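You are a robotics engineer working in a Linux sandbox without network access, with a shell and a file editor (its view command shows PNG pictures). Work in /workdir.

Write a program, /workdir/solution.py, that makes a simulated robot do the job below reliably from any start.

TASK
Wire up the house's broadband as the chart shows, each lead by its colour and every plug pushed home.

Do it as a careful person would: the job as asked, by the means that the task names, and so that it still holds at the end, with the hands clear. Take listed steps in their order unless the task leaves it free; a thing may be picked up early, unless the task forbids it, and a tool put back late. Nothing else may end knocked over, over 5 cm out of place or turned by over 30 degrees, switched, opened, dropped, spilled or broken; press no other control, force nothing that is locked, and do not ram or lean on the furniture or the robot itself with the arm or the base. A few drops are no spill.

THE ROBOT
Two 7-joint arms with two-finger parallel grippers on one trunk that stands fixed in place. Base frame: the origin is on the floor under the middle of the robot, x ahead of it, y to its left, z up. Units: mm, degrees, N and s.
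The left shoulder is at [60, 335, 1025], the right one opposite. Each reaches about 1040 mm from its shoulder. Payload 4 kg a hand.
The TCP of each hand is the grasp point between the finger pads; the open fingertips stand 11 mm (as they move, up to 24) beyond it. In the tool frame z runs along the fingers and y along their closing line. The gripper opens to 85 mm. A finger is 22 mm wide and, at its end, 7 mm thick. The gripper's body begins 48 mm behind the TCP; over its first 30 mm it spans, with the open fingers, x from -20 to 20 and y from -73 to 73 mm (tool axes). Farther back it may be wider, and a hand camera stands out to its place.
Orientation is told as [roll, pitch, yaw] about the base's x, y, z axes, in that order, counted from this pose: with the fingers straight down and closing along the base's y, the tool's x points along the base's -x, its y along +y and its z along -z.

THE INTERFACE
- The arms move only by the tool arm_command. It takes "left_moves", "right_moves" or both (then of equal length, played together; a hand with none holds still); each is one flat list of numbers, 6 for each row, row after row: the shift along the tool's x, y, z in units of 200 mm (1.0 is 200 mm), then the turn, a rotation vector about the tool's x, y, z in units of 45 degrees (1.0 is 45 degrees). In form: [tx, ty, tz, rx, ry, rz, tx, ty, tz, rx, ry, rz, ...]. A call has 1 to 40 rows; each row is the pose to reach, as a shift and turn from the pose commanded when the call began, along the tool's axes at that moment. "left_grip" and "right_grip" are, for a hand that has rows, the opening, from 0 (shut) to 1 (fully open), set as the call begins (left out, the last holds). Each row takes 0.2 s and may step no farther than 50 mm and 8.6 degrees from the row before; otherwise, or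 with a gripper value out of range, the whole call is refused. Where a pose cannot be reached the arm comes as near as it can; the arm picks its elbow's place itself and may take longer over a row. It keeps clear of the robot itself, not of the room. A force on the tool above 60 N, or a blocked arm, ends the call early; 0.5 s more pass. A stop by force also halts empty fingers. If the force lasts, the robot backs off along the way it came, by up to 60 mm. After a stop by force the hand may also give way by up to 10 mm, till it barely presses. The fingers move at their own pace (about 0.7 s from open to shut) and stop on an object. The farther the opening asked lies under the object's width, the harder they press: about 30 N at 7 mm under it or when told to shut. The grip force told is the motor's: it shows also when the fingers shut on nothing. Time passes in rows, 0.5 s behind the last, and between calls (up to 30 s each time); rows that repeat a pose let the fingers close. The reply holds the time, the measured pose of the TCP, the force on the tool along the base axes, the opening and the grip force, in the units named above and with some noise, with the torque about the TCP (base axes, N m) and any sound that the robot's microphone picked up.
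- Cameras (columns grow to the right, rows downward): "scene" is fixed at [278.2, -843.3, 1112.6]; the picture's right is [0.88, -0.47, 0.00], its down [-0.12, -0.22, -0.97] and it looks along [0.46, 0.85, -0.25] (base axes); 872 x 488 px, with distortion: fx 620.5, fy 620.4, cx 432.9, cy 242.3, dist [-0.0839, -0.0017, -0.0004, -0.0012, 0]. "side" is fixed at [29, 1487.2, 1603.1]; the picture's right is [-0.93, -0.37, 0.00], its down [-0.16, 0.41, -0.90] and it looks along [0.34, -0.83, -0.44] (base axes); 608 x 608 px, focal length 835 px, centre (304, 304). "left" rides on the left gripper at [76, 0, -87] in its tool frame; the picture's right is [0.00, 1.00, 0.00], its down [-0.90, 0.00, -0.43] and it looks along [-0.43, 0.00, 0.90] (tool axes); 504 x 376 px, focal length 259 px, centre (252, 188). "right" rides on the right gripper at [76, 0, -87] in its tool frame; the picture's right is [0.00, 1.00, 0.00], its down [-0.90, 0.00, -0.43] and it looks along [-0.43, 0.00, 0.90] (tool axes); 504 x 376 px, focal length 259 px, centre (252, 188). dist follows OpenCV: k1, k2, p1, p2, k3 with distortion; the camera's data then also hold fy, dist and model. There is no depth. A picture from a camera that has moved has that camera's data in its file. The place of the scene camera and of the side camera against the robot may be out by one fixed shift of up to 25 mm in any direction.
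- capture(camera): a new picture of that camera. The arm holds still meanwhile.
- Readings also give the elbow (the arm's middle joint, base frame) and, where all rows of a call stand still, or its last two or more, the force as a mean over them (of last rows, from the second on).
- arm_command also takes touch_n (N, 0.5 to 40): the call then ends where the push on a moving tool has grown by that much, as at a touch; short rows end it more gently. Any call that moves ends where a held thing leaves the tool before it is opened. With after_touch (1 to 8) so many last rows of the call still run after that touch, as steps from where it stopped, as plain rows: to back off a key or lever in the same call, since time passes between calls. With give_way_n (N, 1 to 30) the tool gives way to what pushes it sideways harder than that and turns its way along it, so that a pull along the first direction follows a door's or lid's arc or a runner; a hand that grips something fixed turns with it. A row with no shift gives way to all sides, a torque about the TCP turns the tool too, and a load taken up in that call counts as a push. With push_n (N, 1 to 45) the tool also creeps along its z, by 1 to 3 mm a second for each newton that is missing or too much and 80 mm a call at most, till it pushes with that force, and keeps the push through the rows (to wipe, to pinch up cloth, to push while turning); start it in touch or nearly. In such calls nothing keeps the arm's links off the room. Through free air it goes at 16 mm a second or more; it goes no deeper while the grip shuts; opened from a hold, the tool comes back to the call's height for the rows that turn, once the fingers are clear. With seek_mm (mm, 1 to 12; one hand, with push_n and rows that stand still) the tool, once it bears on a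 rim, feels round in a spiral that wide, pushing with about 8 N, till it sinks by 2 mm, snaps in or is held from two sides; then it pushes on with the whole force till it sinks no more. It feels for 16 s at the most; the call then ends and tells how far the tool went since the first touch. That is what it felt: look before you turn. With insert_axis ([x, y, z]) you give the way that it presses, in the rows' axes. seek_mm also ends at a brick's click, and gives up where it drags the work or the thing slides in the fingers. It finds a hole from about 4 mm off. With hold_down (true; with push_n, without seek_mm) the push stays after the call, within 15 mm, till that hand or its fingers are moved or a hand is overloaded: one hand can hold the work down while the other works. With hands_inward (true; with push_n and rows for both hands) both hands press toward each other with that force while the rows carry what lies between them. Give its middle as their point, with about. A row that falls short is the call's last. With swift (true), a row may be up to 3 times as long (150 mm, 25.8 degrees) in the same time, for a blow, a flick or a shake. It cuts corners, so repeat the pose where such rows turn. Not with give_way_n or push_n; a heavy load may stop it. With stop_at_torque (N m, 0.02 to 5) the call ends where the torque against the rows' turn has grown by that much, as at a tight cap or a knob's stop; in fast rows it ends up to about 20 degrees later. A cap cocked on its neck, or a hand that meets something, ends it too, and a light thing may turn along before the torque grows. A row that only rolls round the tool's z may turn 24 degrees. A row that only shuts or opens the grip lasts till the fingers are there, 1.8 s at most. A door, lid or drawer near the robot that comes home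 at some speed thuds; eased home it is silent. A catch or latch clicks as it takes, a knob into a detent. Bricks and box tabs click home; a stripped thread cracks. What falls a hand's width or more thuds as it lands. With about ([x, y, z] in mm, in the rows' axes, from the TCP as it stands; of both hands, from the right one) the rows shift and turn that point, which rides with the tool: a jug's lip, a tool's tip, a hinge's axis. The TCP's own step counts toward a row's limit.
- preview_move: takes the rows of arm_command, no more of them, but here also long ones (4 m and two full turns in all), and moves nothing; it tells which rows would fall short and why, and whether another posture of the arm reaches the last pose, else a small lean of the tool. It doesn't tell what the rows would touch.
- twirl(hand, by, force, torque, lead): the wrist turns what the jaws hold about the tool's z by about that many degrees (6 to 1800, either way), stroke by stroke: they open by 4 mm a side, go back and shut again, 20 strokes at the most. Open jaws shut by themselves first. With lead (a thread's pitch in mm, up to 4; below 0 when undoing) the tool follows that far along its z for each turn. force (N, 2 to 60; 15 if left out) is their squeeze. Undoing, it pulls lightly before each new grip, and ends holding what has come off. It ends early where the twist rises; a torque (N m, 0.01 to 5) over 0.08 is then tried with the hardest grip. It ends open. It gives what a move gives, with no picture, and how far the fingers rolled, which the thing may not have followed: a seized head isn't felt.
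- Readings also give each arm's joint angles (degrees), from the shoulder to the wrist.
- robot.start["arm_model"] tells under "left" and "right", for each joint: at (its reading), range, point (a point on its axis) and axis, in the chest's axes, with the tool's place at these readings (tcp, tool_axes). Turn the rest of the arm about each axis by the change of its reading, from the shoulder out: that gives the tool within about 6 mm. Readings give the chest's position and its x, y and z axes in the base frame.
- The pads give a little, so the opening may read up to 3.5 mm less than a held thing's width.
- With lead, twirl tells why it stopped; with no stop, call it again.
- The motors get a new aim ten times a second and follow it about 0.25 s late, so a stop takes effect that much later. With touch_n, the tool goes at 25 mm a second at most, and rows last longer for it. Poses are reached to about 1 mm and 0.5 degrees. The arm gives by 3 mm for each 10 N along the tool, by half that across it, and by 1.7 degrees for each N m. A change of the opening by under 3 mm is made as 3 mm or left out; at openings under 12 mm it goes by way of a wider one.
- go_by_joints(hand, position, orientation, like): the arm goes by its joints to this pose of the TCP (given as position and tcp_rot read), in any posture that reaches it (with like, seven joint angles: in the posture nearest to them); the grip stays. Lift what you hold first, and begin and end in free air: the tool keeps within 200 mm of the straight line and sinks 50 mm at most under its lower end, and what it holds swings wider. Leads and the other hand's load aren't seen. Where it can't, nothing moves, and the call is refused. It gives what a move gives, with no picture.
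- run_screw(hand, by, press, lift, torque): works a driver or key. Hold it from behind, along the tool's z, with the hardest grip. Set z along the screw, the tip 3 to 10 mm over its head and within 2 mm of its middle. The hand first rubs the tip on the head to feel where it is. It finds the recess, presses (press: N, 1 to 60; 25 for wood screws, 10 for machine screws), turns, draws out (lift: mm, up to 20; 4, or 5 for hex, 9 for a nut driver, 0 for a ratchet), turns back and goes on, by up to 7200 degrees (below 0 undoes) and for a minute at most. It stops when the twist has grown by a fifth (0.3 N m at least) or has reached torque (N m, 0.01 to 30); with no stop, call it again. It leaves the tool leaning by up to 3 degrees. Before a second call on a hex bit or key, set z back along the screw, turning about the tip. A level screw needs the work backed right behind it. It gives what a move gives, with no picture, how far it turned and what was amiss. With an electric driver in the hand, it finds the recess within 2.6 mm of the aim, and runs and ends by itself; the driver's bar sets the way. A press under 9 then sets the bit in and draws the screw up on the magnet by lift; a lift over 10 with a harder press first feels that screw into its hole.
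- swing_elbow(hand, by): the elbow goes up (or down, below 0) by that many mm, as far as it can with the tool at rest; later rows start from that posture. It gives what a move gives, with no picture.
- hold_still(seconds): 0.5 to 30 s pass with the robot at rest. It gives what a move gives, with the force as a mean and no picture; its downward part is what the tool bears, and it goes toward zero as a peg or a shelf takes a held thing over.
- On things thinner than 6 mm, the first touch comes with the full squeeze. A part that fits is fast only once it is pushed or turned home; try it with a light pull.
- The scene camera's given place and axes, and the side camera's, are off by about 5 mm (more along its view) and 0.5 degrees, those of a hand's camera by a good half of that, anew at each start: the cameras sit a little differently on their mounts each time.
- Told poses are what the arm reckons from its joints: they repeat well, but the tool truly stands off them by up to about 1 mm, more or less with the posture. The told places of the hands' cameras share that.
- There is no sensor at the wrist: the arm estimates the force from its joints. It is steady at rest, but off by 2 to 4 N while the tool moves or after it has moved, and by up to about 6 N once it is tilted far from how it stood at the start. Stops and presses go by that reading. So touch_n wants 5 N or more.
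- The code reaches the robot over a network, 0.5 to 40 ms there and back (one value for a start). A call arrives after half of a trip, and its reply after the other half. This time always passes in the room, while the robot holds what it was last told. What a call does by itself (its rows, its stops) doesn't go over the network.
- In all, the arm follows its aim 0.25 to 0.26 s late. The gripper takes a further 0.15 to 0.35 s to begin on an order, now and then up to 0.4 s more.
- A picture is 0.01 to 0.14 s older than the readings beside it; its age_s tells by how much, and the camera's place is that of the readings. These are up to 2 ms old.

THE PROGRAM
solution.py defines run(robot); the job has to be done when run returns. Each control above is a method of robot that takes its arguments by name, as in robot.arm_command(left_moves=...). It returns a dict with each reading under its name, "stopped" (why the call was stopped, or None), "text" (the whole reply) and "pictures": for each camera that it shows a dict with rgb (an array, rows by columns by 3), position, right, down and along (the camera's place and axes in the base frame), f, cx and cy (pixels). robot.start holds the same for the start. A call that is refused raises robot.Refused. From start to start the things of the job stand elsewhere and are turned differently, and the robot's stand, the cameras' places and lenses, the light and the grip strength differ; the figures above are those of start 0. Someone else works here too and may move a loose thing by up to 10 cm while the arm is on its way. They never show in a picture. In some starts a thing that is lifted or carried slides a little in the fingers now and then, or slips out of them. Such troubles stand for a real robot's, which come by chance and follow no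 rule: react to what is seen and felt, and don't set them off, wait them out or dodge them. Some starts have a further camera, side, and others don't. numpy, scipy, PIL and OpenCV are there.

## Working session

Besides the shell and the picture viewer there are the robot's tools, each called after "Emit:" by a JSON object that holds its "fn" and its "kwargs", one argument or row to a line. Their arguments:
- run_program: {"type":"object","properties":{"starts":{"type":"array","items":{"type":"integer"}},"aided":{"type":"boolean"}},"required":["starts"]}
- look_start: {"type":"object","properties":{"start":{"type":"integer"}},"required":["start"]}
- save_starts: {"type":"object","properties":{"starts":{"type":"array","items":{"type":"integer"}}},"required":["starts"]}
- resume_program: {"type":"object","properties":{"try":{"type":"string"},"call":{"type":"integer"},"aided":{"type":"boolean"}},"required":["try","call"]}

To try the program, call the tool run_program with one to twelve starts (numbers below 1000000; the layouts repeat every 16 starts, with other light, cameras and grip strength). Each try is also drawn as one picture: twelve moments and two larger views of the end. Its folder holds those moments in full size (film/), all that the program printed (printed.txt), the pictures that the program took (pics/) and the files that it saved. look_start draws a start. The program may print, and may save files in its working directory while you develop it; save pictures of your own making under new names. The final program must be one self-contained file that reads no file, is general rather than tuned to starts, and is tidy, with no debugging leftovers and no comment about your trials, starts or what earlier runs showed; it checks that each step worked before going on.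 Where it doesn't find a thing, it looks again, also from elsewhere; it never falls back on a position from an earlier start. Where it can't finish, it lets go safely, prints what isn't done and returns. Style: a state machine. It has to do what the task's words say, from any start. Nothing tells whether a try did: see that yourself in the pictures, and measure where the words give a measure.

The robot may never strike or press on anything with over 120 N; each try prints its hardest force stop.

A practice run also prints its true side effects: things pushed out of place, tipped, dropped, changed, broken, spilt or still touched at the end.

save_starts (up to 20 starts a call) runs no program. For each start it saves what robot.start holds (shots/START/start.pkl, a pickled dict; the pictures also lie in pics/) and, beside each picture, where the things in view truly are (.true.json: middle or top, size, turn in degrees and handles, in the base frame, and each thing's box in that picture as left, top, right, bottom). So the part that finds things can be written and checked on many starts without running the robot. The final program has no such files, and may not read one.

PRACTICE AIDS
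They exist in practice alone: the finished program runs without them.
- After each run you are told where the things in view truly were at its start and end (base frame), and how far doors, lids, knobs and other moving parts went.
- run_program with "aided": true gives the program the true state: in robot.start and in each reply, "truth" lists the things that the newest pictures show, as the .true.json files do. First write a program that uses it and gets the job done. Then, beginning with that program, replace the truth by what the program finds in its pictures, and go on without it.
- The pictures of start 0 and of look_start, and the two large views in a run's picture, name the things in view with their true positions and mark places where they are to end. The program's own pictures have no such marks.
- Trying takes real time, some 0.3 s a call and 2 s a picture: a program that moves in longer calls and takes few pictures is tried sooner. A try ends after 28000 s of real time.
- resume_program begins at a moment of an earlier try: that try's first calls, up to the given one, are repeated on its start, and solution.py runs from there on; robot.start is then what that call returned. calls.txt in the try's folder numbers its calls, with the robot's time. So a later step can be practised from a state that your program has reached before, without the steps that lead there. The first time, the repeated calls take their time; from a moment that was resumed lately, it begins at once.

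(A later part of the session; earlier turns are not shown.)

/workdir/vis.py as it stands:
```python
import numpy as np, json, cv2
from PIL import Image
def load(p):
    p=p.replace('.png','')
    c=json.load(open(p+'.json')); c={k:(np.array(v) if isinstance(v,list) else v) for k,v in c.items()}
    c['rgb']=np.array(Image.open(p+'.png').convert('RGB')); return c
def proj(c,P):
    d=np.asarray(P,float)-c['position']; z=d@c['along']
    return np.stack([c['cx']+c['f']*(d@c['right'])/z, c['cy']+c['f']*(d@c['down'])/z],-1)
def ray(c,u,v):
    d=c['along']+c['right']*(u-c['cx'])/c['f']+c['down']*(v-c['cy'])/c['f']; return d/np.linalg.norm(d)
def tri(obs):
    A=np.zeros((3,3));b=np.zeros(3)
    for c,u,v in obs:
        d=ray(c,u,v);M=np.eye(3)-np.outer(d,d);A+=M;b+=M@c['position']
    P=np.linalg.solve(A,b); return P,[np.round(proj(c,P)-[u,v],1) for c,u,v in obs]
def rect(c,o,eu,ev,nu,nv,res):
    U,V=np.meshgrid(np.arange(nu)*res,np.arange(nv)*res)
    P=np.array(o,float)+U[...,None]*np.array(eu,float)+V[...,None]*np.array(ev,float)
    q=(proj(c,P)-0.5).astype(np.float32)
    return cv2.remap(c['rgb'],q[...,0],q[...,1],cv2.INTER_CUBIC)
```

View /workdir/view/a.png

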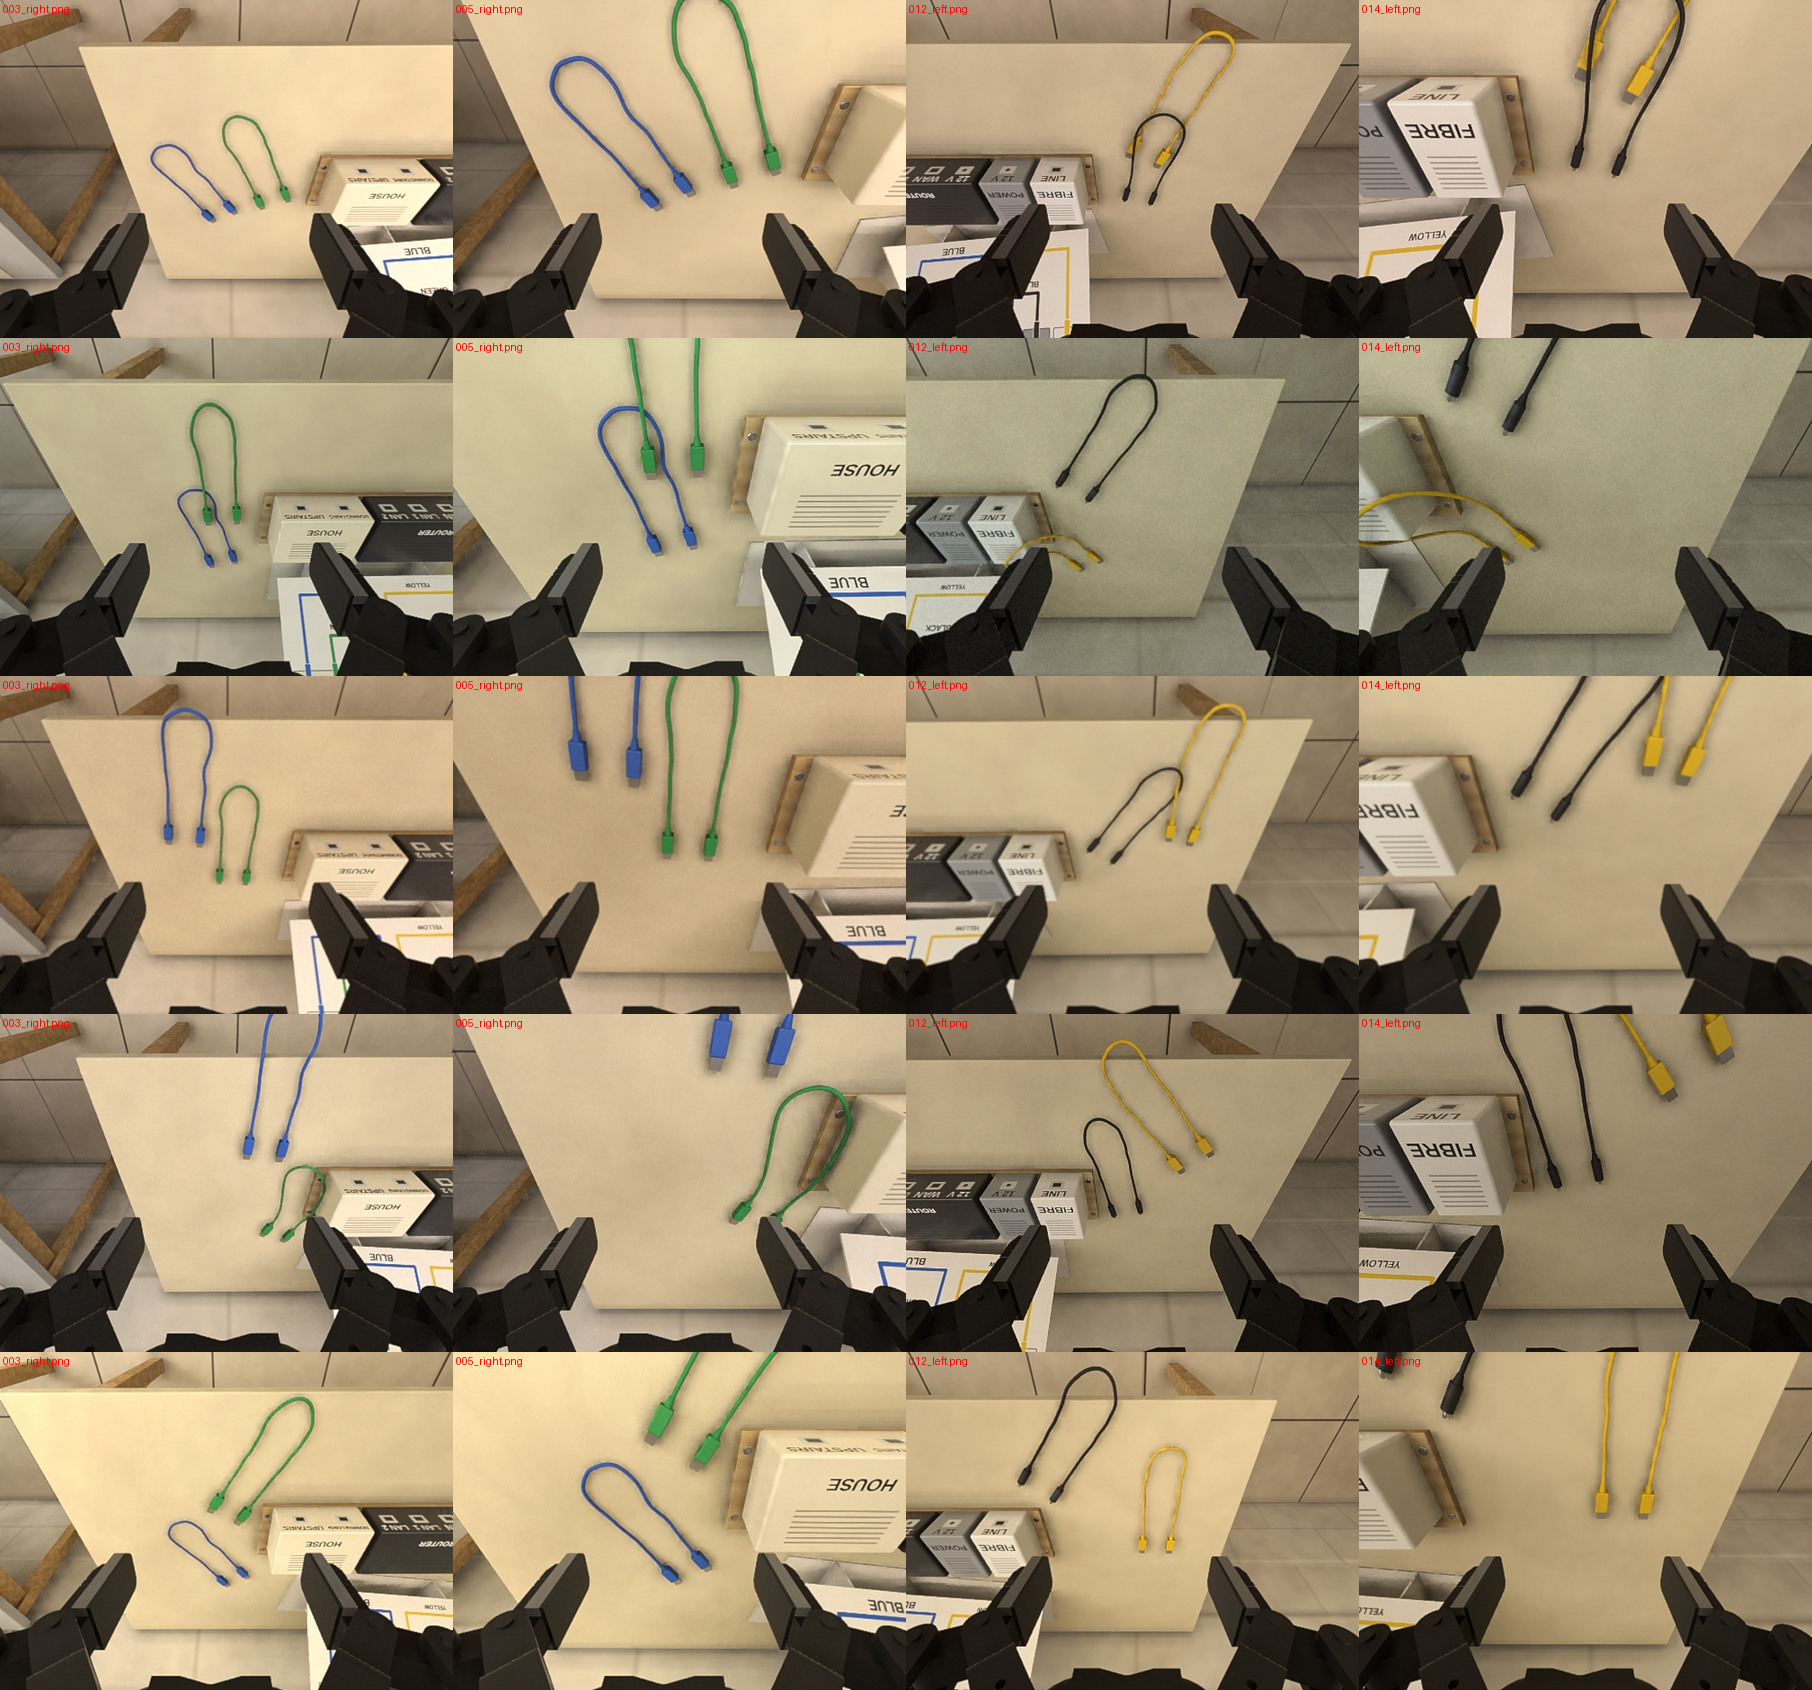

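View /workdir/view/b.png

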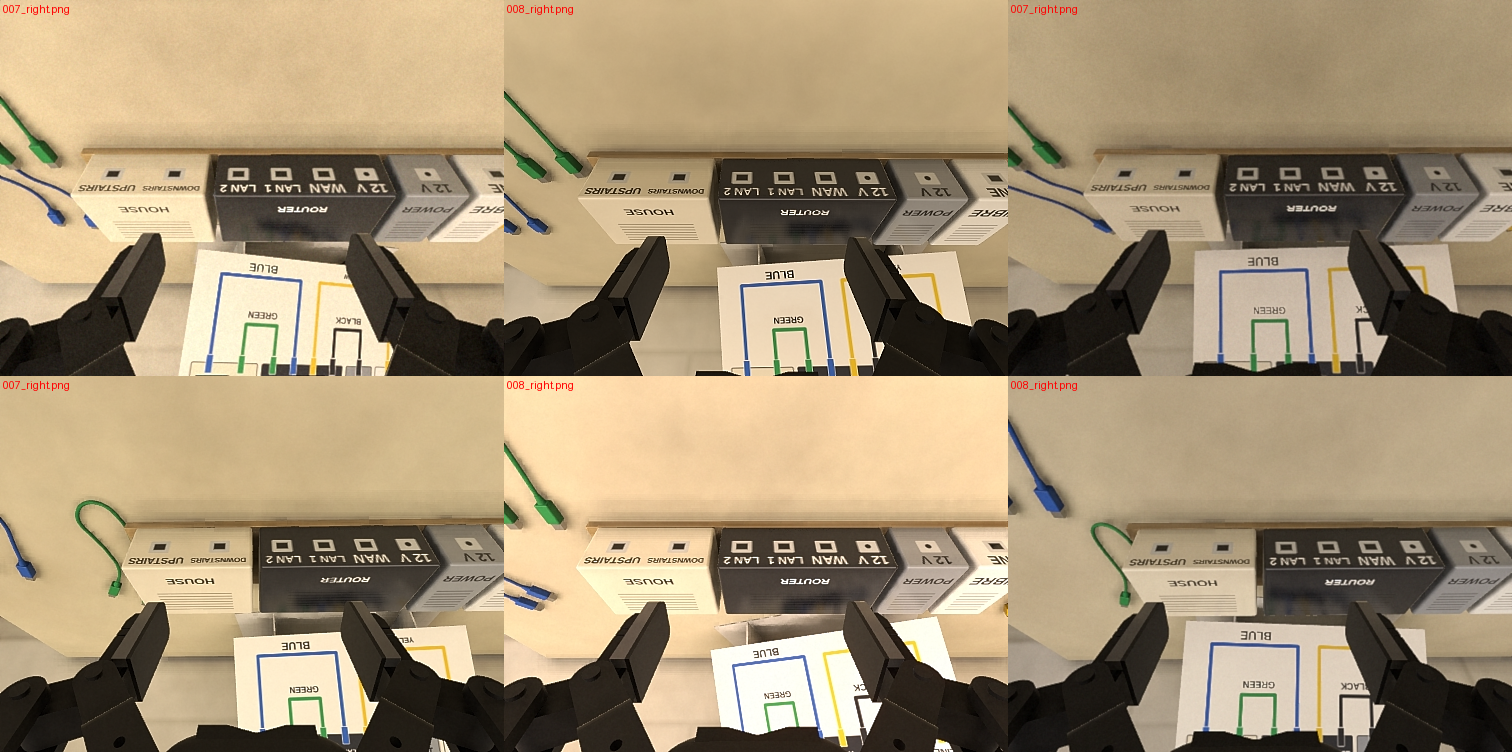

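```bash
cd /workdir
mkdir -p src; cat > src/p1_base.py <<'EOF'
"""Wire up the broadband board as its chart shows.

Each hand calibrates its camera on the row of sockets, then serves the leads on its side: find a
plug, grip it, measure how it sits in the fingers, carry it to its socket and push till it snaps.
Units are mm, degrees and N, in the robot's base frame unless a name says otherwise.
"""
import itertools
from dataclasses import dataclass, field

import cv2
import numpy as np
from scipy.optimize import least_squares
from scipy.spatial.transform import Rotation

# The board. Offsets run from the middle of the socket row toward the robot's left.
SOCKET_NAMES = ("LINE", "POWER 12 V", "ROUTER 12 V", "WAN", "LAN 1", "LAN 2", "DOWNSTAIRS", "UPSTAIRS")
SOCKET_OFFSETS = np.array([225.0, 144.5, 72.0, 22.0, -28.0, -78.0, -153.0, -225.0])
ROUND_SOCKETS = (1, 2)
SOCKET_HEIGHT = 48.0
BOX_HEIGHT = 82.0
BOX_DEPTH = 105.0
BOX_HALF_LENGTH = 262.0
BOARD_HALF_LENGTH = 280.0
TABLE_GUESS = 740.0

UP = np.array([0.0, 0.0, 1.0])
FINGERS_DOWN = np.diag([-1.0, 1.0, -1.0])


def turn(roll, pitch, yaw):
    return Rotation.from_euler("xyz", [roll, pitch, yaw], degrees=True).as_matrix()


def heading(yaw):
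    return np.array([np.cos(np.radians(yaw)), np.sin(np.radians(yaw)), 0.0])


def wrap(angle, period=360.0):
    return (angle + period / 2) % period - period / 2


def step(value, low, high):
    return np.clip((value - low) / (high - low), 0.0, 1.0)


class View:
    """A hand camera's picture, with the camera's place corrected by its mounting error."""

    def __init__(self, picture, mount=np.zeros(6)):
        self.picture = picture
        told = np.stack([picture["right"], picture["down"], picture["along"]], axis=1)
        self.position = np.asarray(picture["position"]) + told @ mount[:3]
        self.axes = told @ Rotation.from_rotvec(mount[3:], degrees=True).as_matrix()
        self.focal = picture["f"]
        self.centre = np.array([picture["cx"], picture["cy"]]) - 0.5
        self.rgb = picture["rgb"]

    def project(self, points):
        local = (np.asarray(points) - self.position) @ self.axes
        return self.centre + self.focal * local[..., :2] / np.maximum(local[..., 2:], 1.0)

    def at_height(self, pixels, z):
        flat = (np.asarray(pixels, float) - self.centre) / self.focal
        rays = flat @ self.axes[:, :2].T + self.axes[:, 2]
        return self.position + rays * (z - self.position[2]) / np.minimum(rays[..., 2:], -1e-3)

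    def sample(self, image, points, border=0.0):
        """The image's values where a 2-d grid of points shows."""
        pixels = self.project(points).astype(np.float32)
        return cv2.remap(image, pixels[..., 0], pixels[..., 1], cv2.INTER_LINEAR,
                         borderMode=cv2.BORDER_CONSTANT, borderValue=border)

    def grey(self):
        return self.rgb.astype(np.float32).mean(axis=2)


def grid(origin, rows, row_axis, columns, column_axis):
    return (np.asarray(origin, float) + np.multiply.outer(rows, row_axis)[:, None]
            + np.multiply.outer(columns, column_axis)[None])
EOF
cat > src/p2_board.py <<'EOF'


@dataclass
class Board:
    """The row of sockets: its middle, and the yaw of the way into them."""
    middle: np.ndarray
    yaw: float

    @property
    def inward(self):
        return heading(self.yaw)

    @property
    def left(self):
        return heading(self.yaw + 90)

    @property
    def table(self):
        return self.middle[2] - SOCKET_HEIGHT

    def socket(self, index):
        return self.middle + np.multiply.outer(SOCKET_OFFSETS[index], self.left)

    def place(self, depth, offset, height):
        """The point so far behind the boxes' face, left of their middle and above the table."""
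        return self.middle + depth * self.inward + offset * self.left + (height - SOCKET_HEIGHT) * UP

    def local(self, points):
        """The reverse of place."""
        return (np.asarray(points) - self.middle) @ turn(0, 0, self.yaw) + SOCKET_HEIGHT * UP


def match_socket(view, grey, board, index, reach):
    """Match quality and pixel of a socket's dark hole, sought within reach of its expected place."""
    pitch = 0.25
    down, across = np.arange(-36, 37) * pitch, np.arange(-45, 46) * pitch
    if index in ROUND_SOCKETS:
        frame = np.hypot(down[:, None], across[None]) > 3.6
    else:
        frame = (abs(down[:, None]) > 5.0) | (abs(across[None]) > 7.0)
    centre = board.socket(index)
    blur = max(0.6, np.linalg.norm(centre - view.position) / view.focal)
    template = cv2.GaussianBlur(frame.astype(np.float32), (0, 0), blur / pitch)
    margin = int(reach / pitch)
    rows, columns = np.arange(-36 - margin, 37 + margin) * pitch, np.arange(-45 - margin, 46 + margin) * pitch
    patch = view.sample(grey, grid(centre, rows, UP, columns, board.left))
    scores = cv2.matchTemplate(patch, template, cv2.TM_CCOEFF_NORMED)
    _, best, _, (column, row) = cv2.minMaxLoc(scores)
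    if not (0 < row < 2 * margin and 0 < column < 2 * margin):
        return 0.0, None
    shift = []
    for place, (before, after) in ((row, scores[[row - 1, row + 1], column]),
                                   (column, scores[row, [column - 1, column + 1]])):
        shift.append((place - margin + 0.5 * (after - before) / max(2 * best - before - after, 1e-6)) * pitch)
    return best, view.project(centre + shift[0] * UP + shift[1] * board.left)


def sight_sockets(view, board, reach, quality=0.88):
    """(picture, socket, pixel) for each socket that shows clearly."""
    grey = view.grey()
    size = np.array(grey.shape[::-1])
    sightings = []
    for index in range(len(SOCKET_OFFSETS)):
        expected = view.project(board.socket(index))
        if np.all(expected > 12) and np.all(expected < size - 12):
            score, pixel = match_socket(view, grey, board, index, reach)
            if score > quality:
                sightings.append((view.picture, index, pixel))
    return sightings


def find_board(view):
    """Search a picture for the row of dark holes; None if it doesn't show."""
    shade = np.log(view.grey() + 8)
    holes = np.clip(cv2.GaussianBlur(shade, (0, 0), 3.5) - cv2.GaussianBlur(shade, (0, 0), 1.3), -0.1, 0.2)
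    start = np.array([0.0, 0.0, TABLE_GUESS + SOCKET_HEIGHT])
    depths, offsets = np.arange(500, 900, 1.5), np.arange(-250, 250, 1.5)
    guesses = []
    for yaw in np.arange(-20, 20.1, 0.75):
        left = heading(yaw + 90)
        places = grid(start, depths, heading(yaw), offsets, left)
        total = sum(view.sample(holes, places + offset * left) for offset in SOCKET_OFFSETS)
        peaks = np.argwhere((total == cv2.dilate(total, np.ones((7, 7)))) & (total > 0.7 * total.max()))
        guesses += [(total[row, column], Board(places[row, column], yaw)) for row, column in peaks]
    guesses.sort(key=lambda guess: -guess[0])
    counted = [(len(sight_sockets(view, board, 5.0, 0.8)), board) for _, board in guesses[:20]]
    count, board = max(counted, key=lambda pair: pair[0], default=(0, None))
    return board if count >= 6 else None


def adjust(sightings, board, mount):
    """The board's pose and the camera's mounting error that best explain the sighted sockets."""
    pictures = list({id(picture): picture for picture, _, _ in sightings}.values())
    seen = [[(index, pixel) for source, index, pixel in sightings if source is picture] for picture in pictures]
    seen = [(np.array([index for index, _ in pairs]), np.array([pixel for _, pixel in pairs])) for pairs in seen]

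    def errors(values):
        trial = Board(values[:3], values[3])
        sways = values[10:].reshape(-1, 3)
        parts = [values[4:10] / [3, 3, 6, 0.35, 0.35, 0.35], [(trial.table - TABLE_GUESS) / 3], sways.ravel() / 0.25]
        for picture, (indices, pixels), sway in zip(pictures, seen, sways):
            miss = (View(picture, values[4:10]).project(trial.socket(indices) + sway) - pixels).ravel() / 0.25
            parts.append(miss / (1 + (miss / 3) ** 2) ** 0.25)
        return np.concatenate(parts)

    values = least_squares(errors, np.r_[board.middle, board.yaw, mount, np.zeros(3 * len(pictures))]).x
    return Board(values[:3], values[3]), values[4:10]
EOF
cat > build.sh <<'EOF'
#!/bin/bash
cd /workdir; cat src/p*.py > sol.py; cp sol.py solution.py
for f in "$@"; do cat src/$f.py >> solution.py; done
python3 -m py_compile solution.py
EOF
chmod +x build.sh; ./build.sh; cat > t_board.py <<'EOF'
from sol import *
import vis,glob,time,pickle
np.set_printoptions(suppress=True,precision=1,linewidth=150)
for s in (1,3,5,6,7,9,10,12,13,14):
    p=sorted(f for f in glob.glob(f'runs/006_start{s}/pics/*.png') if '000_' not in f)
    d=pickle.load(open(f'shots/{s}/start.pkl','rb'))
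    for h,k in (('right',2),('left',5)):
        if k>=len(p): continue
        c=vis.load(p[k]); t=time.time(); v=View(c); b=find_board(v)
        R=turn(*d[h+'_tcp_rot'])@FINGERS_DOWN; c0=d['pictures'][h]
        print(s,h,c['f'],R.T@(c0['position']-d[h+'_position']),(R.T@c0['along']*100),b and (b.middle,b.yaw),b and np.array([match_socket(v,v.grey(),b,i,5)[0]*100 for i in range(8)]).round(),'%.1f'%(time.time()-t))
EOF
python3 t_board.py
```

```text
1 right 259.4 [ 76.8   0.  -86.8] [-43.    0.1  90.3] (array([684.3,  54.5, 788. ]), np.float64(0.25)) [ 0. 97. 92. 97. 98. 97. 98. 98.] 1.8
1 left 259.4 [ 76.1   0.5 -85.5] [-43.    0.1  90.3] (array([676.8,  47. , 788. ]), np.float64(0.25)) [97. 95. 93. 97. 97. 97. 97. 97.] 1.6
3 right 259.4 [ 76.5   0.  -86.8] [-43.    0.   90.3] (array([681.6,   3.6, 788. ]), np.float64(-0.5)) [53. 96. 94. 97. 97. 97. 97. 97.] 1.6
3 left 259.4 [ 75.7   0.8 -85.6] [-43.   -0.   90.3] (array([681.5,   2.1, 788. ]), np.float64(-0.5)) [97. 97. 91. 97. 96. 95. 96.  0.] 1.7
5 right 259.4 [ 76.6   0.  -87. ] [-42.9   0.1  90.3] (array([684.7,   3.6, 788. ]), np.float64(-1.25)) [96. 95. 94. 97. 97. 96. 96. 95.] 1.7
5 left 259.4 [ 76.    0.4 -86.2] [-42.9   0.1  90.3] (array([677.,   2., 788.]), np.float64(0.25)) [98. 94. 85. 95. 94. 95. 98. 98.] 1.8
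6 right 259.4 [ 75.8  -0.3 -86.6] [-43.    0.1  90.3] (array([678.7, -50.5, 788. ]), np.float64(0.25)) [97. 95. 90. 95. 94. 94. 98. 97.] 1.9
6 left 259.4 [ 76.8  -0.4 -86. ] [-43.    0.   90.3] (array([675.7, -49.1, 788. ]), np.float64(0.25)) [98. 98. 96. 98. 97. 98. 98.  0.] 1.8
7 right 259.4 [ 76.3  -0.3 -86.9] [-43.   -0.2  90.3] (array([680. ,   2.1, 788. ]), np.float64(-0.5)) [36. 97. 92. 95. 94. 94. 97. 97.] 1.8
9 right 259.4 [ 76.7   0.2 -86.7] [-43.1   0.1  90.2] (array([677. ,   2.1, 788. ]), np.float64(-0.5)) [35. 96. 93. 96. 95. 95. 97. 97.] 1.7
9 left 259.4 [ 75.9  -0.1 -86.2] [-43.    0.1  90.3] (array([678.5,  -1. , 788. ]), np.float64(0.25)) [98. 95. 90. 95. 94. 95. 97. 75.] 1.7
10 right 259.4 [ 76.3   0.3 -86.6] [-43.2  -0.1  90.2] (array([678.3,  45.5, 788. ]), np.float64(0.25)) [ 0. 95. 91. 97. 93. 95. 97. 98.] 1.7
10 left 259.4 [ 76.4  -0.7 -86. ] [-43.1  -0.   90.3] (array([678.3,  47. , 788. ]), np.float64(0.25)) [97. 96. 92. 95. 94. 95. 97. 96.] 1.8
12 right 259.4 [ 76.1  -0.8 -86.9] [-43.2  -0.   90.2] (array([675. , -54.9, 788. ]), np.float64(-0.5)) [98. 96. 90. 95. 95. 95. 97. 96.] 1.7
12 left 259.4 [ 77.   -0.  -85.8] [-43.1  -0.1  90.2] (array([678.7, -50.5, 788. ]), np.float64(0.25)) [97. 95. 86. 93. 93. 95. 97.  0.] 1.6
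13 right 259.4 [ 76.3   0.  -86.8] [-43.   -0.1  90.3] (array([676.8,  51.5, 788. ]), np.float64(0.25)) [ 0. 95. 87. 97. 92. 96. 97. 96.] 1.5
13 left 259.4 [ 76.7   0.4 -86.2] [-43.1   0.   90.2] (array([677.5,  53.1, 788. ]), np.float64(-0.5)) [98. 98. 94. 96. 97. 97. 98. 98.] 1.6
14 right 259.4 [ 76.8  -0.3 -86.9] [-43.1  -0.1  90.2] (array([677. ,  -2.5, 788. ]), np.float64(0.25)) [89. 94. 88. 95. 95. 95. 97. 97.] 1.6
14 left 259.4 [ 76.4   0.5 -85.9] [-43.2  -0.2  90.2] (array([677.1,   3.6, 788. ]), np.float64(-0.5)) [98. 97. 91. 93. 91. 92. 97.  0.] 1.8
```

```bash
cd /workdir
cat > t_col.py <<'EOF'
from sol import *
import vis,glob,json
np.set_printoptions(suppress=True,precision=2,linewidth=170)
for s in (1,3,5,6,9,10,12,13,14):
    p=sorted(f for f in glob.glob(f'runs/006_start{s}/pics/*.png') if '000_' not in f)
    th={}
    for f in glob.glob(f'shots/{s}/pics/*.true.json'):
        for t in json.load(open(f))['things']: th[(t['name'],tuple(t['centre']))]=t
    out=''
    for k,cols in ((1,('green','blue')),(4,('yellow','black'))):
        v=View(vis.load(p[k])); I=v.rgb.astype(float); T=np.median(I[:200].reshape(-1,3),0); out+=f' T{T.astype(int)}'
        for col in cols:
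            best=None
            for (n,c),t in th.items():
                if n==col+' plug':
                    u,w=v.project(np.array(c)+[0,0,3]).astype(int)
                    if 8<u<496 and 8<w<368:
                        q=(I[w-5:w+6,u-5:u+6]/T).reshape(-1,3)
                        key={'green':q[:,0]-q[:,1],'blue':q[:,0]-q[:,2],'yellow':q[:,2]-q[:,1],'black':q.sum(1)}[col]
                        best=q[np.argsort(key)[:40]].mean(0)
            out+=f' {col[:3]}{best}'
    print(s,out)
v=View(vis.load('runs/002_start0/pics/027_left')); I=v.rgb.astype(float).mean(2); print((I[195,180:235:2]/np.median(I[:200])).round(2))
v=View(vis.load('runs/006_start6/pics/014_left')); I=v.rgb.astype(float).mean(2); print((I[40,90:135:2]/np.median(I[:200])).round(2))
v=View(vis.load('runs/002_start0/pics/027_left')); I=v.rgb.astype(float);T=np.median(I[:200].reshape(-1,3),0); print('wood',I[150,80]/T,I[100,90]/T,I[200,110]/T,I[60,40]/T)
EOF
python3 t_col.py
```

```text
1  T[221 194 155] gre[0.28 0.74 0.46] blu[0.27 0.47 1.05] T[200 174 141] yel[0.87 0.77 0.31] bla[0.19 0.18 0.19]
3  T[212 185 143] gre[0.31 0.79 0.51] blu[0.27 0.48 1.07] T[211 190 147] yel[0.98 0.85 0.18] bla[0.2  0.19 0.19]
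5  T[185 161 122] gre[0.28 0.75 0.47] blu[0.25 0.45 1.02] T[197 179 134] yel[1.   0.87 0.18] bla[0.2  0.2  0.21]
6  T[206 194 155] gre[0.27 0.73 0.45] blu[0.27 0.48 1.06] T[165 159 128] yel[0.33 0.3  0.17] bla[0.17 0.18 0.19]
9  T[196 169 131] gre[0.28 0.75 0.46] blu[0.3  0.51 1.12] T[194 173 136] yel[1.07 0.95 0.23] bla[0.2  0.2  0.21]
10  T[209 188 153] gre[0.27 0.73 0.46] blu[0.34 0.54 1.14] T[151 134 105] yel[1.1  0.96 0.27] bla[0.16 0.15 0.14]
12  T[231 206 157] gre[0.32 0.78 0.51] blu[0.26 0.46 1.01] T[191 166 124] yel[1.05 0.92 0.19] bla[0.25 0.25 0.28]
13  T[202 178 135] gre[0.27 0.72 0.45] blu[0.27 0.48 1.08] T[155 141 107] yel[1.   0.86 0.15] bla[0.18 0.17 0.17]
14  T[254 231 181] gre[0.35 0.78 0.52] blu[0.29 0.48 1.03] T[210 180 139] yel[0.98 0.85 0.18] bla[0.23 0.23 0.23]
[0.77 0.76 0.73 0.69 0.52 0.19 0.21 0.25 0.22 0.2  0.26 0.23 0.18 0.21 0.17 0.16 0.18 0.37 0.63 0.63 0.63 0.65 0.74 0.8  0.81 0.91 0.89 0.93]
[1.08 1.04 1.04 1.04 1.   1.04 0.41 0.45 0.44 0.36 0.3  0.23 0.19 0.17 0.15 0.36 0.54 0.57 0.63 0.76 0.82 0.87 0.9 ]
wood [0.63 0.56 0.45] [0.52 0.43 0.3 ] [0.7  0.63 0.53] [0.74 0.68 0.58]
```

```bash
cd /workdir
cat > src/p3_plugs.py <<'EOF'


# Plugs, in their own frame: origin in the middle of the body, x toward the tip, z up.
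BODY_HALF = np.array([14.0, 8.0, 6.5])
BARREL_RADIUS = 6.5
BOOT_END = -27.0
ROUND_COLOUR = "black"


def ring(x, radius, count=16):
    angles = np.linspace(0, 2 * np.pi, count, endpoint=False)
    return np.stack([np.full(count, x), radius * np.cos(angles), radius * np.sin(angles)], axis=1)


def cuboid(low, high):
    return np.array(list(itertools.product(*zip(low, high))), float)


def plug_parts(colour):
    """Corner points of the convex parts that show in the plug's colour: body, boot, start of the lead."""
    if colour == ROUND_COLOUR:
        body = np.vstack([ring(x * side, radius) for side in (-1, 1)
                          for x, radius in ((BODY_HALF[0], BARREL_RADIUS - 0.8), (BODY_HALF[0] - 0.8, BARREL_RADIUS))])
    else:
        body = np.vstack([cuboid(-half, half) for half in BODY_HALF - 1.0 + np.eye(3)])
    boot = np.vstack([ring(-BODY_HALF[0], 4.4, 10), ring(BOOT_END, 2.8, 10)])
    lead = np.vstack([ring(BOOT_END, 2.3, 8), ring(BOOT_END - 14, 2.3, 8)])
    return body, boot, lead


@dataclass
class Plug:
    colour: str
    centre: np.ndarray
    yaw: float
    pitch: float = 0.0
    roll: float = 0.0
    quality: float = 0.0

    @property
    def rotation(self):
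        return turn(self.roll, self.pitch, self.yaw)

    @property
    def length_to_tip(self):
        return 23.5 if self.colour == ROUND_COLOUR else 26.0

    def points(self, local):
        return self.centre + np.asarray(local) @ self.rotation.T

    def lowest(self):
        return self.points(plug_parts(self.colour)[0])[:, 2].min()


def tip_reach(opening):
    """How far the fingertips stand beyond the TCP: they swing forward as they shut."""
    return 11.0 + 13.0 * (1 - (max(opening - 10.0, 0.0) / 75.0) ** 2)


def gripper_parts(opening):
    """Corner points, in the tool frame, of convex parts that enclose the fingers and their links."""
    tip, gap = tip_reach(opening), opening / 2
    parts = []
    for side in (-1, 1):
        pad = cuboid([-11, gap, tip - 38], [11, gap + 7.5, tip])
        back = np.vstack([cuboid([-9, gap + 6, tip - 12], [9, gap + 9, tip - 12]),
                          cuboid([-14, gap + 2, tip - 44], [14, gap + 22, tip - 36])])
        links = np.vstack([cuboid([-20, gap + 3, tip - 50], [20, gap + 27, tip - 38]),
                           cuboid([-20, 5, -92], [20, 55 + 0.43 * gap, -60])])
        parts += [part * [1, side, 1] for part in (pad, back, links)]
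    return parts + [cuboid([-30, -42, -140], [30, 42, -74])]


def fill_hulls(view, parts, margin=0):
    """The pixels that these convex parts cover."""
    mask = np.zeros(view.rgb.shape[:2], np.uint8)
    for part in parts:
        ahead = part[(part - view.position) @ view.axes[:, 2] > 5]
        if len(ahead) >= 3:
            pixels = np.clip(view.project(ahead), -4000, 4000)
            cv2.fillConvexPoly(mask, cv2.convexHull(np.round(pixels * 8).astype(np.int32)), 1, shift=3)
    return cv2.dilate(mask, np.ones((2 * margin + 1, 2 * margin + 1), np.uint8)) > 0


class Sight:
    """A view sorted by the leads' colours, each from 0 to 1, with the table's colour as the neutral one."""

    def __init__(self, view, board, gripper):
        self.view, self.board = view, board
        self.fingers = fill_hulls(view, gripper, 1)
        self.boxes = fill_hulls(view, [board.place(0, 0, 0) + cuboid(
            [0, -BOX_HALF_LENGTH, 12], [BOX_DEPTH, BOX_HALF_LENGTH, BOX_HEIGHT]) @ turn(0, 0, board.yaw).T], 1)
        image = cv2.GaussianBlur(view.rgb.astype(np.float32), (0, 0), 0.5)
        rows, columns = np.mgrid[0:image.shape[0]:4, 0:image.shape[1]:4]
        depth, offset, _ = np.moveaxis(board.local(view.at_height(np.dstack([columns, rows]), board.table)), -1, 0)
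        free = ~(self.fingers | self.boxes)[rows, columns]
        table = free & (depth > -170) & (abs(offset) < 560) & (depth < np.where(abs(offset) < 290, -10, 300))
        neutral = np.median(image[rows, columns][table if table.sum() > 200 else free], axis=0)
        red, green, blue = np.moveaxis(image / neutral, -1, 0)
        self.colours = {
            "green": step((green - red) / (green + 0.06), 0.1, 0.48) * step(green - blue, -0.04, 0.03),
            "blue": step((blue - red) / (blue + 0.06), 0.18, 0.6) * step(blue - green, 0.03, 0.12),
            "yellow": step((green - blue) / (green + 0.06), 0.26, 0.56) * step(red - green, -0.12, -0.03),
        }
        coloured = cv2.dilate(sum(self.colours.values()), np.ones((3, 3)))
        self.colours["black"] = step((red + green + blue) / 3, 0.56, 0.34) * step(coloured, 0.8, 0.4)

    def telling(self, colour):
        """Pixels that can tell whether a plug of that colour is there."""
        others = sum(mask for name, mask in self.colours.items() if name != colour and name != ROUND_COLOUR)
        hidden = self.fingers | (others > 0.5)
        return ~(hidden | self.boxes) if colour == ROUND_COLOUR else ~hidden

    def from_above(self, colour, xs, ys, height):
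        mask = self.colours[colour] * ~(self.fingers | self.boxes)
        return self.view.sample(mask.astype(np.float32), grid([0, 0, self.board.table + height], xs, [1, 0, 0], ys, [0, 1, 0]))


def distance_outside(pixels, corners):
    """Signed distance of pixels from the convex hull of the corners; negative inside."""
    hull = corners[cv2.convexHull(corners.astype(np.float32), returnPoints=False)[:, 0]]
    edges = np.roll(hull, -1, axis=0) - hull
    normals = edges[:, ::-1] * [1, -1] / np.maximum(np.linalg.norm(edges, axis=1, keepdims=True), 1e-9)
    return (pixels @ normals.T - (hull * normals).sum(axis=1)).max(axis=1)


def fit_plug(sights, plug, prior, rounds=((7.0, 1.5), (3.5, 0.4))):
    """Move the plug until its outline matches the pictures.

    prior(plug) gives what else is known, as errors in standard deviations.
    Each round is the margin looked at around the plug, and the softness of its outline, in mm.
    """
    parts = plug_parts(plug.colour)

    def as_plug(values):
        return Plug(plug.colour, values[:3], *values[3:])

    def cover(trial, view, pixels, soft):
        outside = np.min([distance_outside(pixels, view.project(trial.points(part))) for part in parts], axis=0)
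        return 0.5 - 0.5 * np.tanh(outside / soft)

    values = np.r_[plug.centre, plug.yaw, plug.pitch, plug.roll]
    for margin, softness in rounds:
        patches = []
        for sight in sights:
            scale = sight.view.focal / np.linalg.norm(values[:3] - sight.view.position)
            near = fill_hulls(sight.view, [as_plug(values).points(np.vstack(parts[:2]))], int(margin * scale) + 1)
            rows, columns = np.nonzero(near & sight.telling(plug.colour))
            keep = (rows + columns) % (2 if len(rows) > 2500 else 1) == 0
            soft = max(softness * scale, 0.9)
            mask = cv2.GaussianBlur(sight.colours[plug.colour], (0, 0), max(0.8 * soft - 0.5, 0.3))
            if len(rows) > 30:
                patches.append((sight.view, np.stack([columns, rows], axis=1)[keep].astype(float),
                                mask[rows, columns][keep], soft))
        if not patches:
            return Plug(plug.colour, plug.centre, plug.yaw)

        def errors(trial_values):
            trial = as_plug(trial_values)
            misses = [cover(trial, view, pixels, soft) - seen for view, pixels, seen, soft in patches]
            return np.concatenate(misses + [np.asarray(prior(trial), float)])

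        start = values
        values = start + least_squares(lambda change: errors(start + change - 100), np.full(6, 100.0),
                                       diff_step=5e-4, x_scale=[1, 1, 1, 3, 3, 6], ftol=2e-3, max_nfev=15).x - 100
    result = as_plug(values)
    pairs = [(cover(result, view, pixels, soft), seen) for view, pixels, seen, soft in patches]
    result.quality = min(np.minimum(*pair).sum() / max(np.maximum(*pair).sum(), 1.0) for pair in pairs)
    return result


def lying(table, give=1.0):
    """Prior for a plug that rests on the table, or a little over it on another lead."""
    def prior(plug):
        lift = plug.lowest() - table
        roll = plug.roll if plug.colour == ROUND_COLOUR else wrap(plug.roll, 90)
        return [lift / (give if lift > 0 else 0.5), plug.pitch / (3 * give), roll / (8 * give)]
    return prior


def plug_templates(pitch):
    """Top views of a plug at each yaw: positive on body and lead, negative beside and ahead of them."""
    x, y = np.meshgrid(*[np.arange(-42, 42.1, pitch)] * 2, indexing="ij")
    for yaw in range(0, 360, 10):
        along, across, _ = np.moveaxis(np.dstack([x, y, 0 * x]) @ turn(0, 0, yaw), -1, 0)
        across = abs(across)
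        zones = ((0.75, (abs(along) < 12) & (across < 5.5)),
                 (0.25, (along > -38) & (along < -14) & (across < 2)),
                 (-0.35, (along > 22) & (along < 34) & (across < 9)),
                 (-0.35, (along > -38) & (along < -22) & (across > 6) & (across < 12)),
                 (-0.35, (abs(along) < 14) & (across > 13) & (across < 19)))
        yield yaw, sum(weight * zone / zone.sum() for weight, zone in zones).astype(np.float32)


def find_plugs(sight, colour, low, high):
    """The plugs of that colour that lie within these (x, y) bounds, the clearest first."""
    pitch = 1.5
    xs, ys = np.arange(low[0] - 45, high[0] + 45, pitch), np.arange(low[1] - 45, high[1] + 45, pitch)
    top = sight.from_above(colour, xs, ys, 7.0)
    yaws, templates = zip(*plug_templates(pitch))
    scores = np.stack([cv2.filter2D(top, -1, template, borderType=cv2.BORDER_CONSTANT) for template in templates])
    best = scores.max(axis=0)
    best[:30], best[-30:], best[:, :30], best[:, -30:] = 0, 0, 0, 0
    peaks = np.argwhere((best == cv2.dilate(best, np.ones((17, 17)))) & (best > 0.5))
    table, plugs = sight.board.table, []
    for row, column in sorted(peaks, key=lambda peak: -best[tuple(peak)])[:5]:
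        guess = Plug(colour, np.array([xs[row], ys[column], table + BODY_HALF[2]]), yaws[scores[:, row, column].argmax()])
        plug = fit_plug([sight], guess, lying(table))
        if plug.quality > 0.55 and all(np.linalg.norm(plug.centre - other.centre) > 12 for other in plugs):
            plugs.append(plug)
    return sorted(plugs, key=lambda plug: -plug.quality)
EOF
./build.sh; cat > tu.py <<'EOF'
from sol import *
import vis,glob,json,time
from PIL import Image
np.set_printoptions(suppress=True,precision=1,linewidth=170)
def tool_of(c):
    M=np.stack([c['right'],c['down'],c['along']],1)
    a=np.radians(25.45); Mt=np.array([[0,1,0],[-np.cos(a),0,-np.sin(a)],[-np.sin(a),0,np.cos(a)]]).T
    R=M@Mt.T; return c['position']-R@[76.3,0,-86.5],R
def sight_of(c,b,mount,w=85):
    p,R=tool_of(c); return Sight(View(c,mount),b,[p+q@R.T for q in gripper_parts(w)])
def draw(s,plugs,z=1,hull=True):
    im=cv2.resize(s.view.rgb,None,fx=z,fy=z,interpolation=cv2.INTER_CUBIC)
    if hull:
        for m in (s.fingers,s.boxes):
            cs,_=cv2.findContours(cv2.resize(m.astype(np.uint8),None,fx=z,fy=z,interpolation=cv2.INTER_NEAREST),cv2.RETR_LIST,cv2.CHAIN_APPROX_NONE); cv2.drawContours(im,cs,-1,(0,255,255),1)
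    for p in plugs:
        for part in plug_parts(p.colour)[:2]:
            q=(s.view.project(p.points(part))+.5)*z-.5
            cv2.polylines(im,[cv2.convexHull(np.round(q*8).astype(np.int32))],True,(255,0,0),1,cv2.LINE_AA,3)
    return im
def tile(ims,cols,out):
    H=max(i.shape[0] for i in ims);W=max(i.shape[1] for i in ims); rows=(len(ims)+cols-1)//cols
    m=np.zeros((rows*H,cols*W,3),np.uint8)
    for k,i in enumerate(ims): m[(k//cols)*H:(k//cols)*H+i.shape[0],(k%cols)*W:(k%cols)*W+i.shape[1]]=i
    Image.fromarray(m).save(out)
def truth(s):
    th={}
    for f in glob.glob(f'shots/{s}/pics/*.true.json'):
        for t in json.load(open(f))['things']: th[(t['name'],tuple(t['centre']))]=t
    return list(th.values())
EOF
cat > t_plug.py <<'EOF'
from tu import *
ims=[]
for s in (1,3,5,6,9,10,12,13,14):
    p=sorted(f for f in glob.glob(f'runs/006_start{s}/pics/*.png') if '000_' not in f); th=truth(s)
    for k,cols,sd in ((0,('green','blue'),-1),(3,('yellow','black'),1)):
        C=[vis.load(f) for f in p[k:k+3]]; b=find_board(View(C[2]))
        sg=sum([sight_sockets(View(c),b,7,.85) for c in C],[]); b,m=adjust(sg,b,np.zeros(6))
        S=sight_of(C[0],b,m); out=''; allp=[]; t=time.time()
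        for col in cols:
            pl=find_plugs(S,col,(490,min(0,sd*700)),(980,max(0,sd*700))); allp+=pl; out+=' '+col[:3]
            for q in pl:
                T=min((x for x in th if x['name']==col+' plug'),key=lambda x:np.linalg.norm(x['centre']-q.centre))
                out+=f' {(q.centre-T["centre"])[:2]}{wrap(q.yaw-T["yaw"]-90):.0f} q{q.quality:.2f}'
        print(s,len(sg),out,'%.1fs'%(time.time()-t))
        if s in(1,6,10): ims.append(draw(S,allp))
tile(ims,3,'view/a.png')
EOF
python3 t_plug.py
```

```text
1 9  gre [1.1 0. ]-1 q0.81 [-0.4  0.7]-2 q0.78 blu [ 0.9 -0.5]-3 q0.80 [0.9 0. ]-4 q0.77 0.5s
1 12  yel [0.1 0.9]1 q0.85 [0.1 0.5]1 q0.75 bla [ 2.3 -0.9]-0 q0.79 [ 2.5 -0.8]0 q0.78 [ 113.2 -138.3]117 q0.77 [ 145.2 -401.2]108 q0.66 0.6s
3 11  gre [-7.7  3.5]-1 q0.89 [-8.4  3.9]1 q0.87 blu [-7.3  4.4]1 q0.85 [-6.8  4.7]2 q0.83 0.5s
3 11  yel [-3.2  1.5]1 q0.81 [-3.4  1.5]2 q0.80 bla [-0.2  0.2]-1 q0.82 [-0.7 -0.2]-1 q0.82 [131.  299.3]-118 q0.78 0.5s
5 11  gre [ 1.6 -0.5]0 q0.90 [ 1.1 -0.7]-1 q0.89 blu [ 1.1 -1. ]-1 q0.85 [ 0.5 -1.2]-2 q0.85 0.5s
5 9  yel [-6.6  0.3]-4 q0.73 [-6.3  0.6]-6 q0.71 bla [-4.5  1.8]-2 q0.83 [-2.5  0.7]-1 q0.78 [ 186.3 -107.4]53 q0.62 0.6s
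6 13  gre [0.2 1.3]0 q0.88 [0.2 1.6]-0 q0.87 blu [-0.1  0.3]-2 q0.82 [0.4 0.2]-2 q0.82 0.5s
6 9  yel [-9.1  0.4]-4 q0.75 [-9.5  0.9]-5 q0.75 bla [-4.3  1.5]-0 q0.82 [-5.4  1.4]-0 q0.80 [193.  364.7]-87 q0.73 [159.2 327. ]-101 q0.73 [ 254.5 -217.5]174 q0.66 0.7s
9 10  gre [-2.3  0.7]1 q0.78 [-1.7  0.5]-1 q0.78 blu [-1.8  1. ]-1 q0.88 [-1.6  0.5]0 q0.87 0.6s
9 9  yel [ 0.3 -2.2]0 q0.81 [-0.5 -2.1]4 q0.79 bla [109.5 216.8]-144 q0.78 [ 2.5 -3. ]1 q0.75 [ 2.7 -2.2]1 q0.73 [174.3 223.8]44 q0.71 [213.5 233.5]-123 q0.65 0.7s
10 9  gre [-1.6 -0.7]4 q0.77 [ 0.6 -0.4]4 q0.76 blu [-1.4 -0.6]1 q0.90 [-1.7 -0.9]2 q0.90 0.5s
10 11  yel [ 1.4 -3.3]-0 q0.89 [ 0.6 -3.2]-1 q0.86 bla [ 2.1 -1.5]-0 q0.79 [ 2.3 -1.7]-0 q0.79 [192.5 196.1]-171 q0.67 [ 140.3 -369. ]-99 q0.63 0.6s
12 12  gre [-4.  -3.6]1 q0.88 [-4.4 -3.5]2 q0.85 blu [-2.2 -5. ]-3 q0.79 [-2.9 -5.8]-5 q0.76 0.6s
12 9  yel [-0.2 -1.6]0 q0.82 [-0.1 -1.2]0 q0.81 bla [ 1.8 -1.8]-0 q0.83 [ 2.4 -1.3]0 q0.79 0.6s
13 9  gre [-3.   3.7]3 q0.83 [-3.2  3.7]3 q0.82 blu [-2.7  2.5]0 q0.89 [-2.5  2.7]1 q0.87 0.6s
13 11  yel [-3.1  2.8]5 q0.78 [-3.1  2.7]5 q0.76 bla [-0.9  1.5]-0 q0.82 [-0.5  1.9]-0 q0.79 0.7s
14 11  gre [0.7 1. ]1 q0.85 [1.9 1.3]0 q0.84 blu [ 1.2 -0.6]-4 q0.78 [ 1.8 -0.5]-5 q0.76 0.6s
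14 10  yel [-1.8  4.2]-5 q0.71 [-3.6  3.5]-6 q0.69 bla [ 196.7 -126.3]132 q0.81 [-1.7  5.1]-1 q0.79 [0.1 5.9]-1 q0.78 [190.7 298.1]-162 q0.74 [ 254.1 -147.5]122 q0.66 0.6s
```

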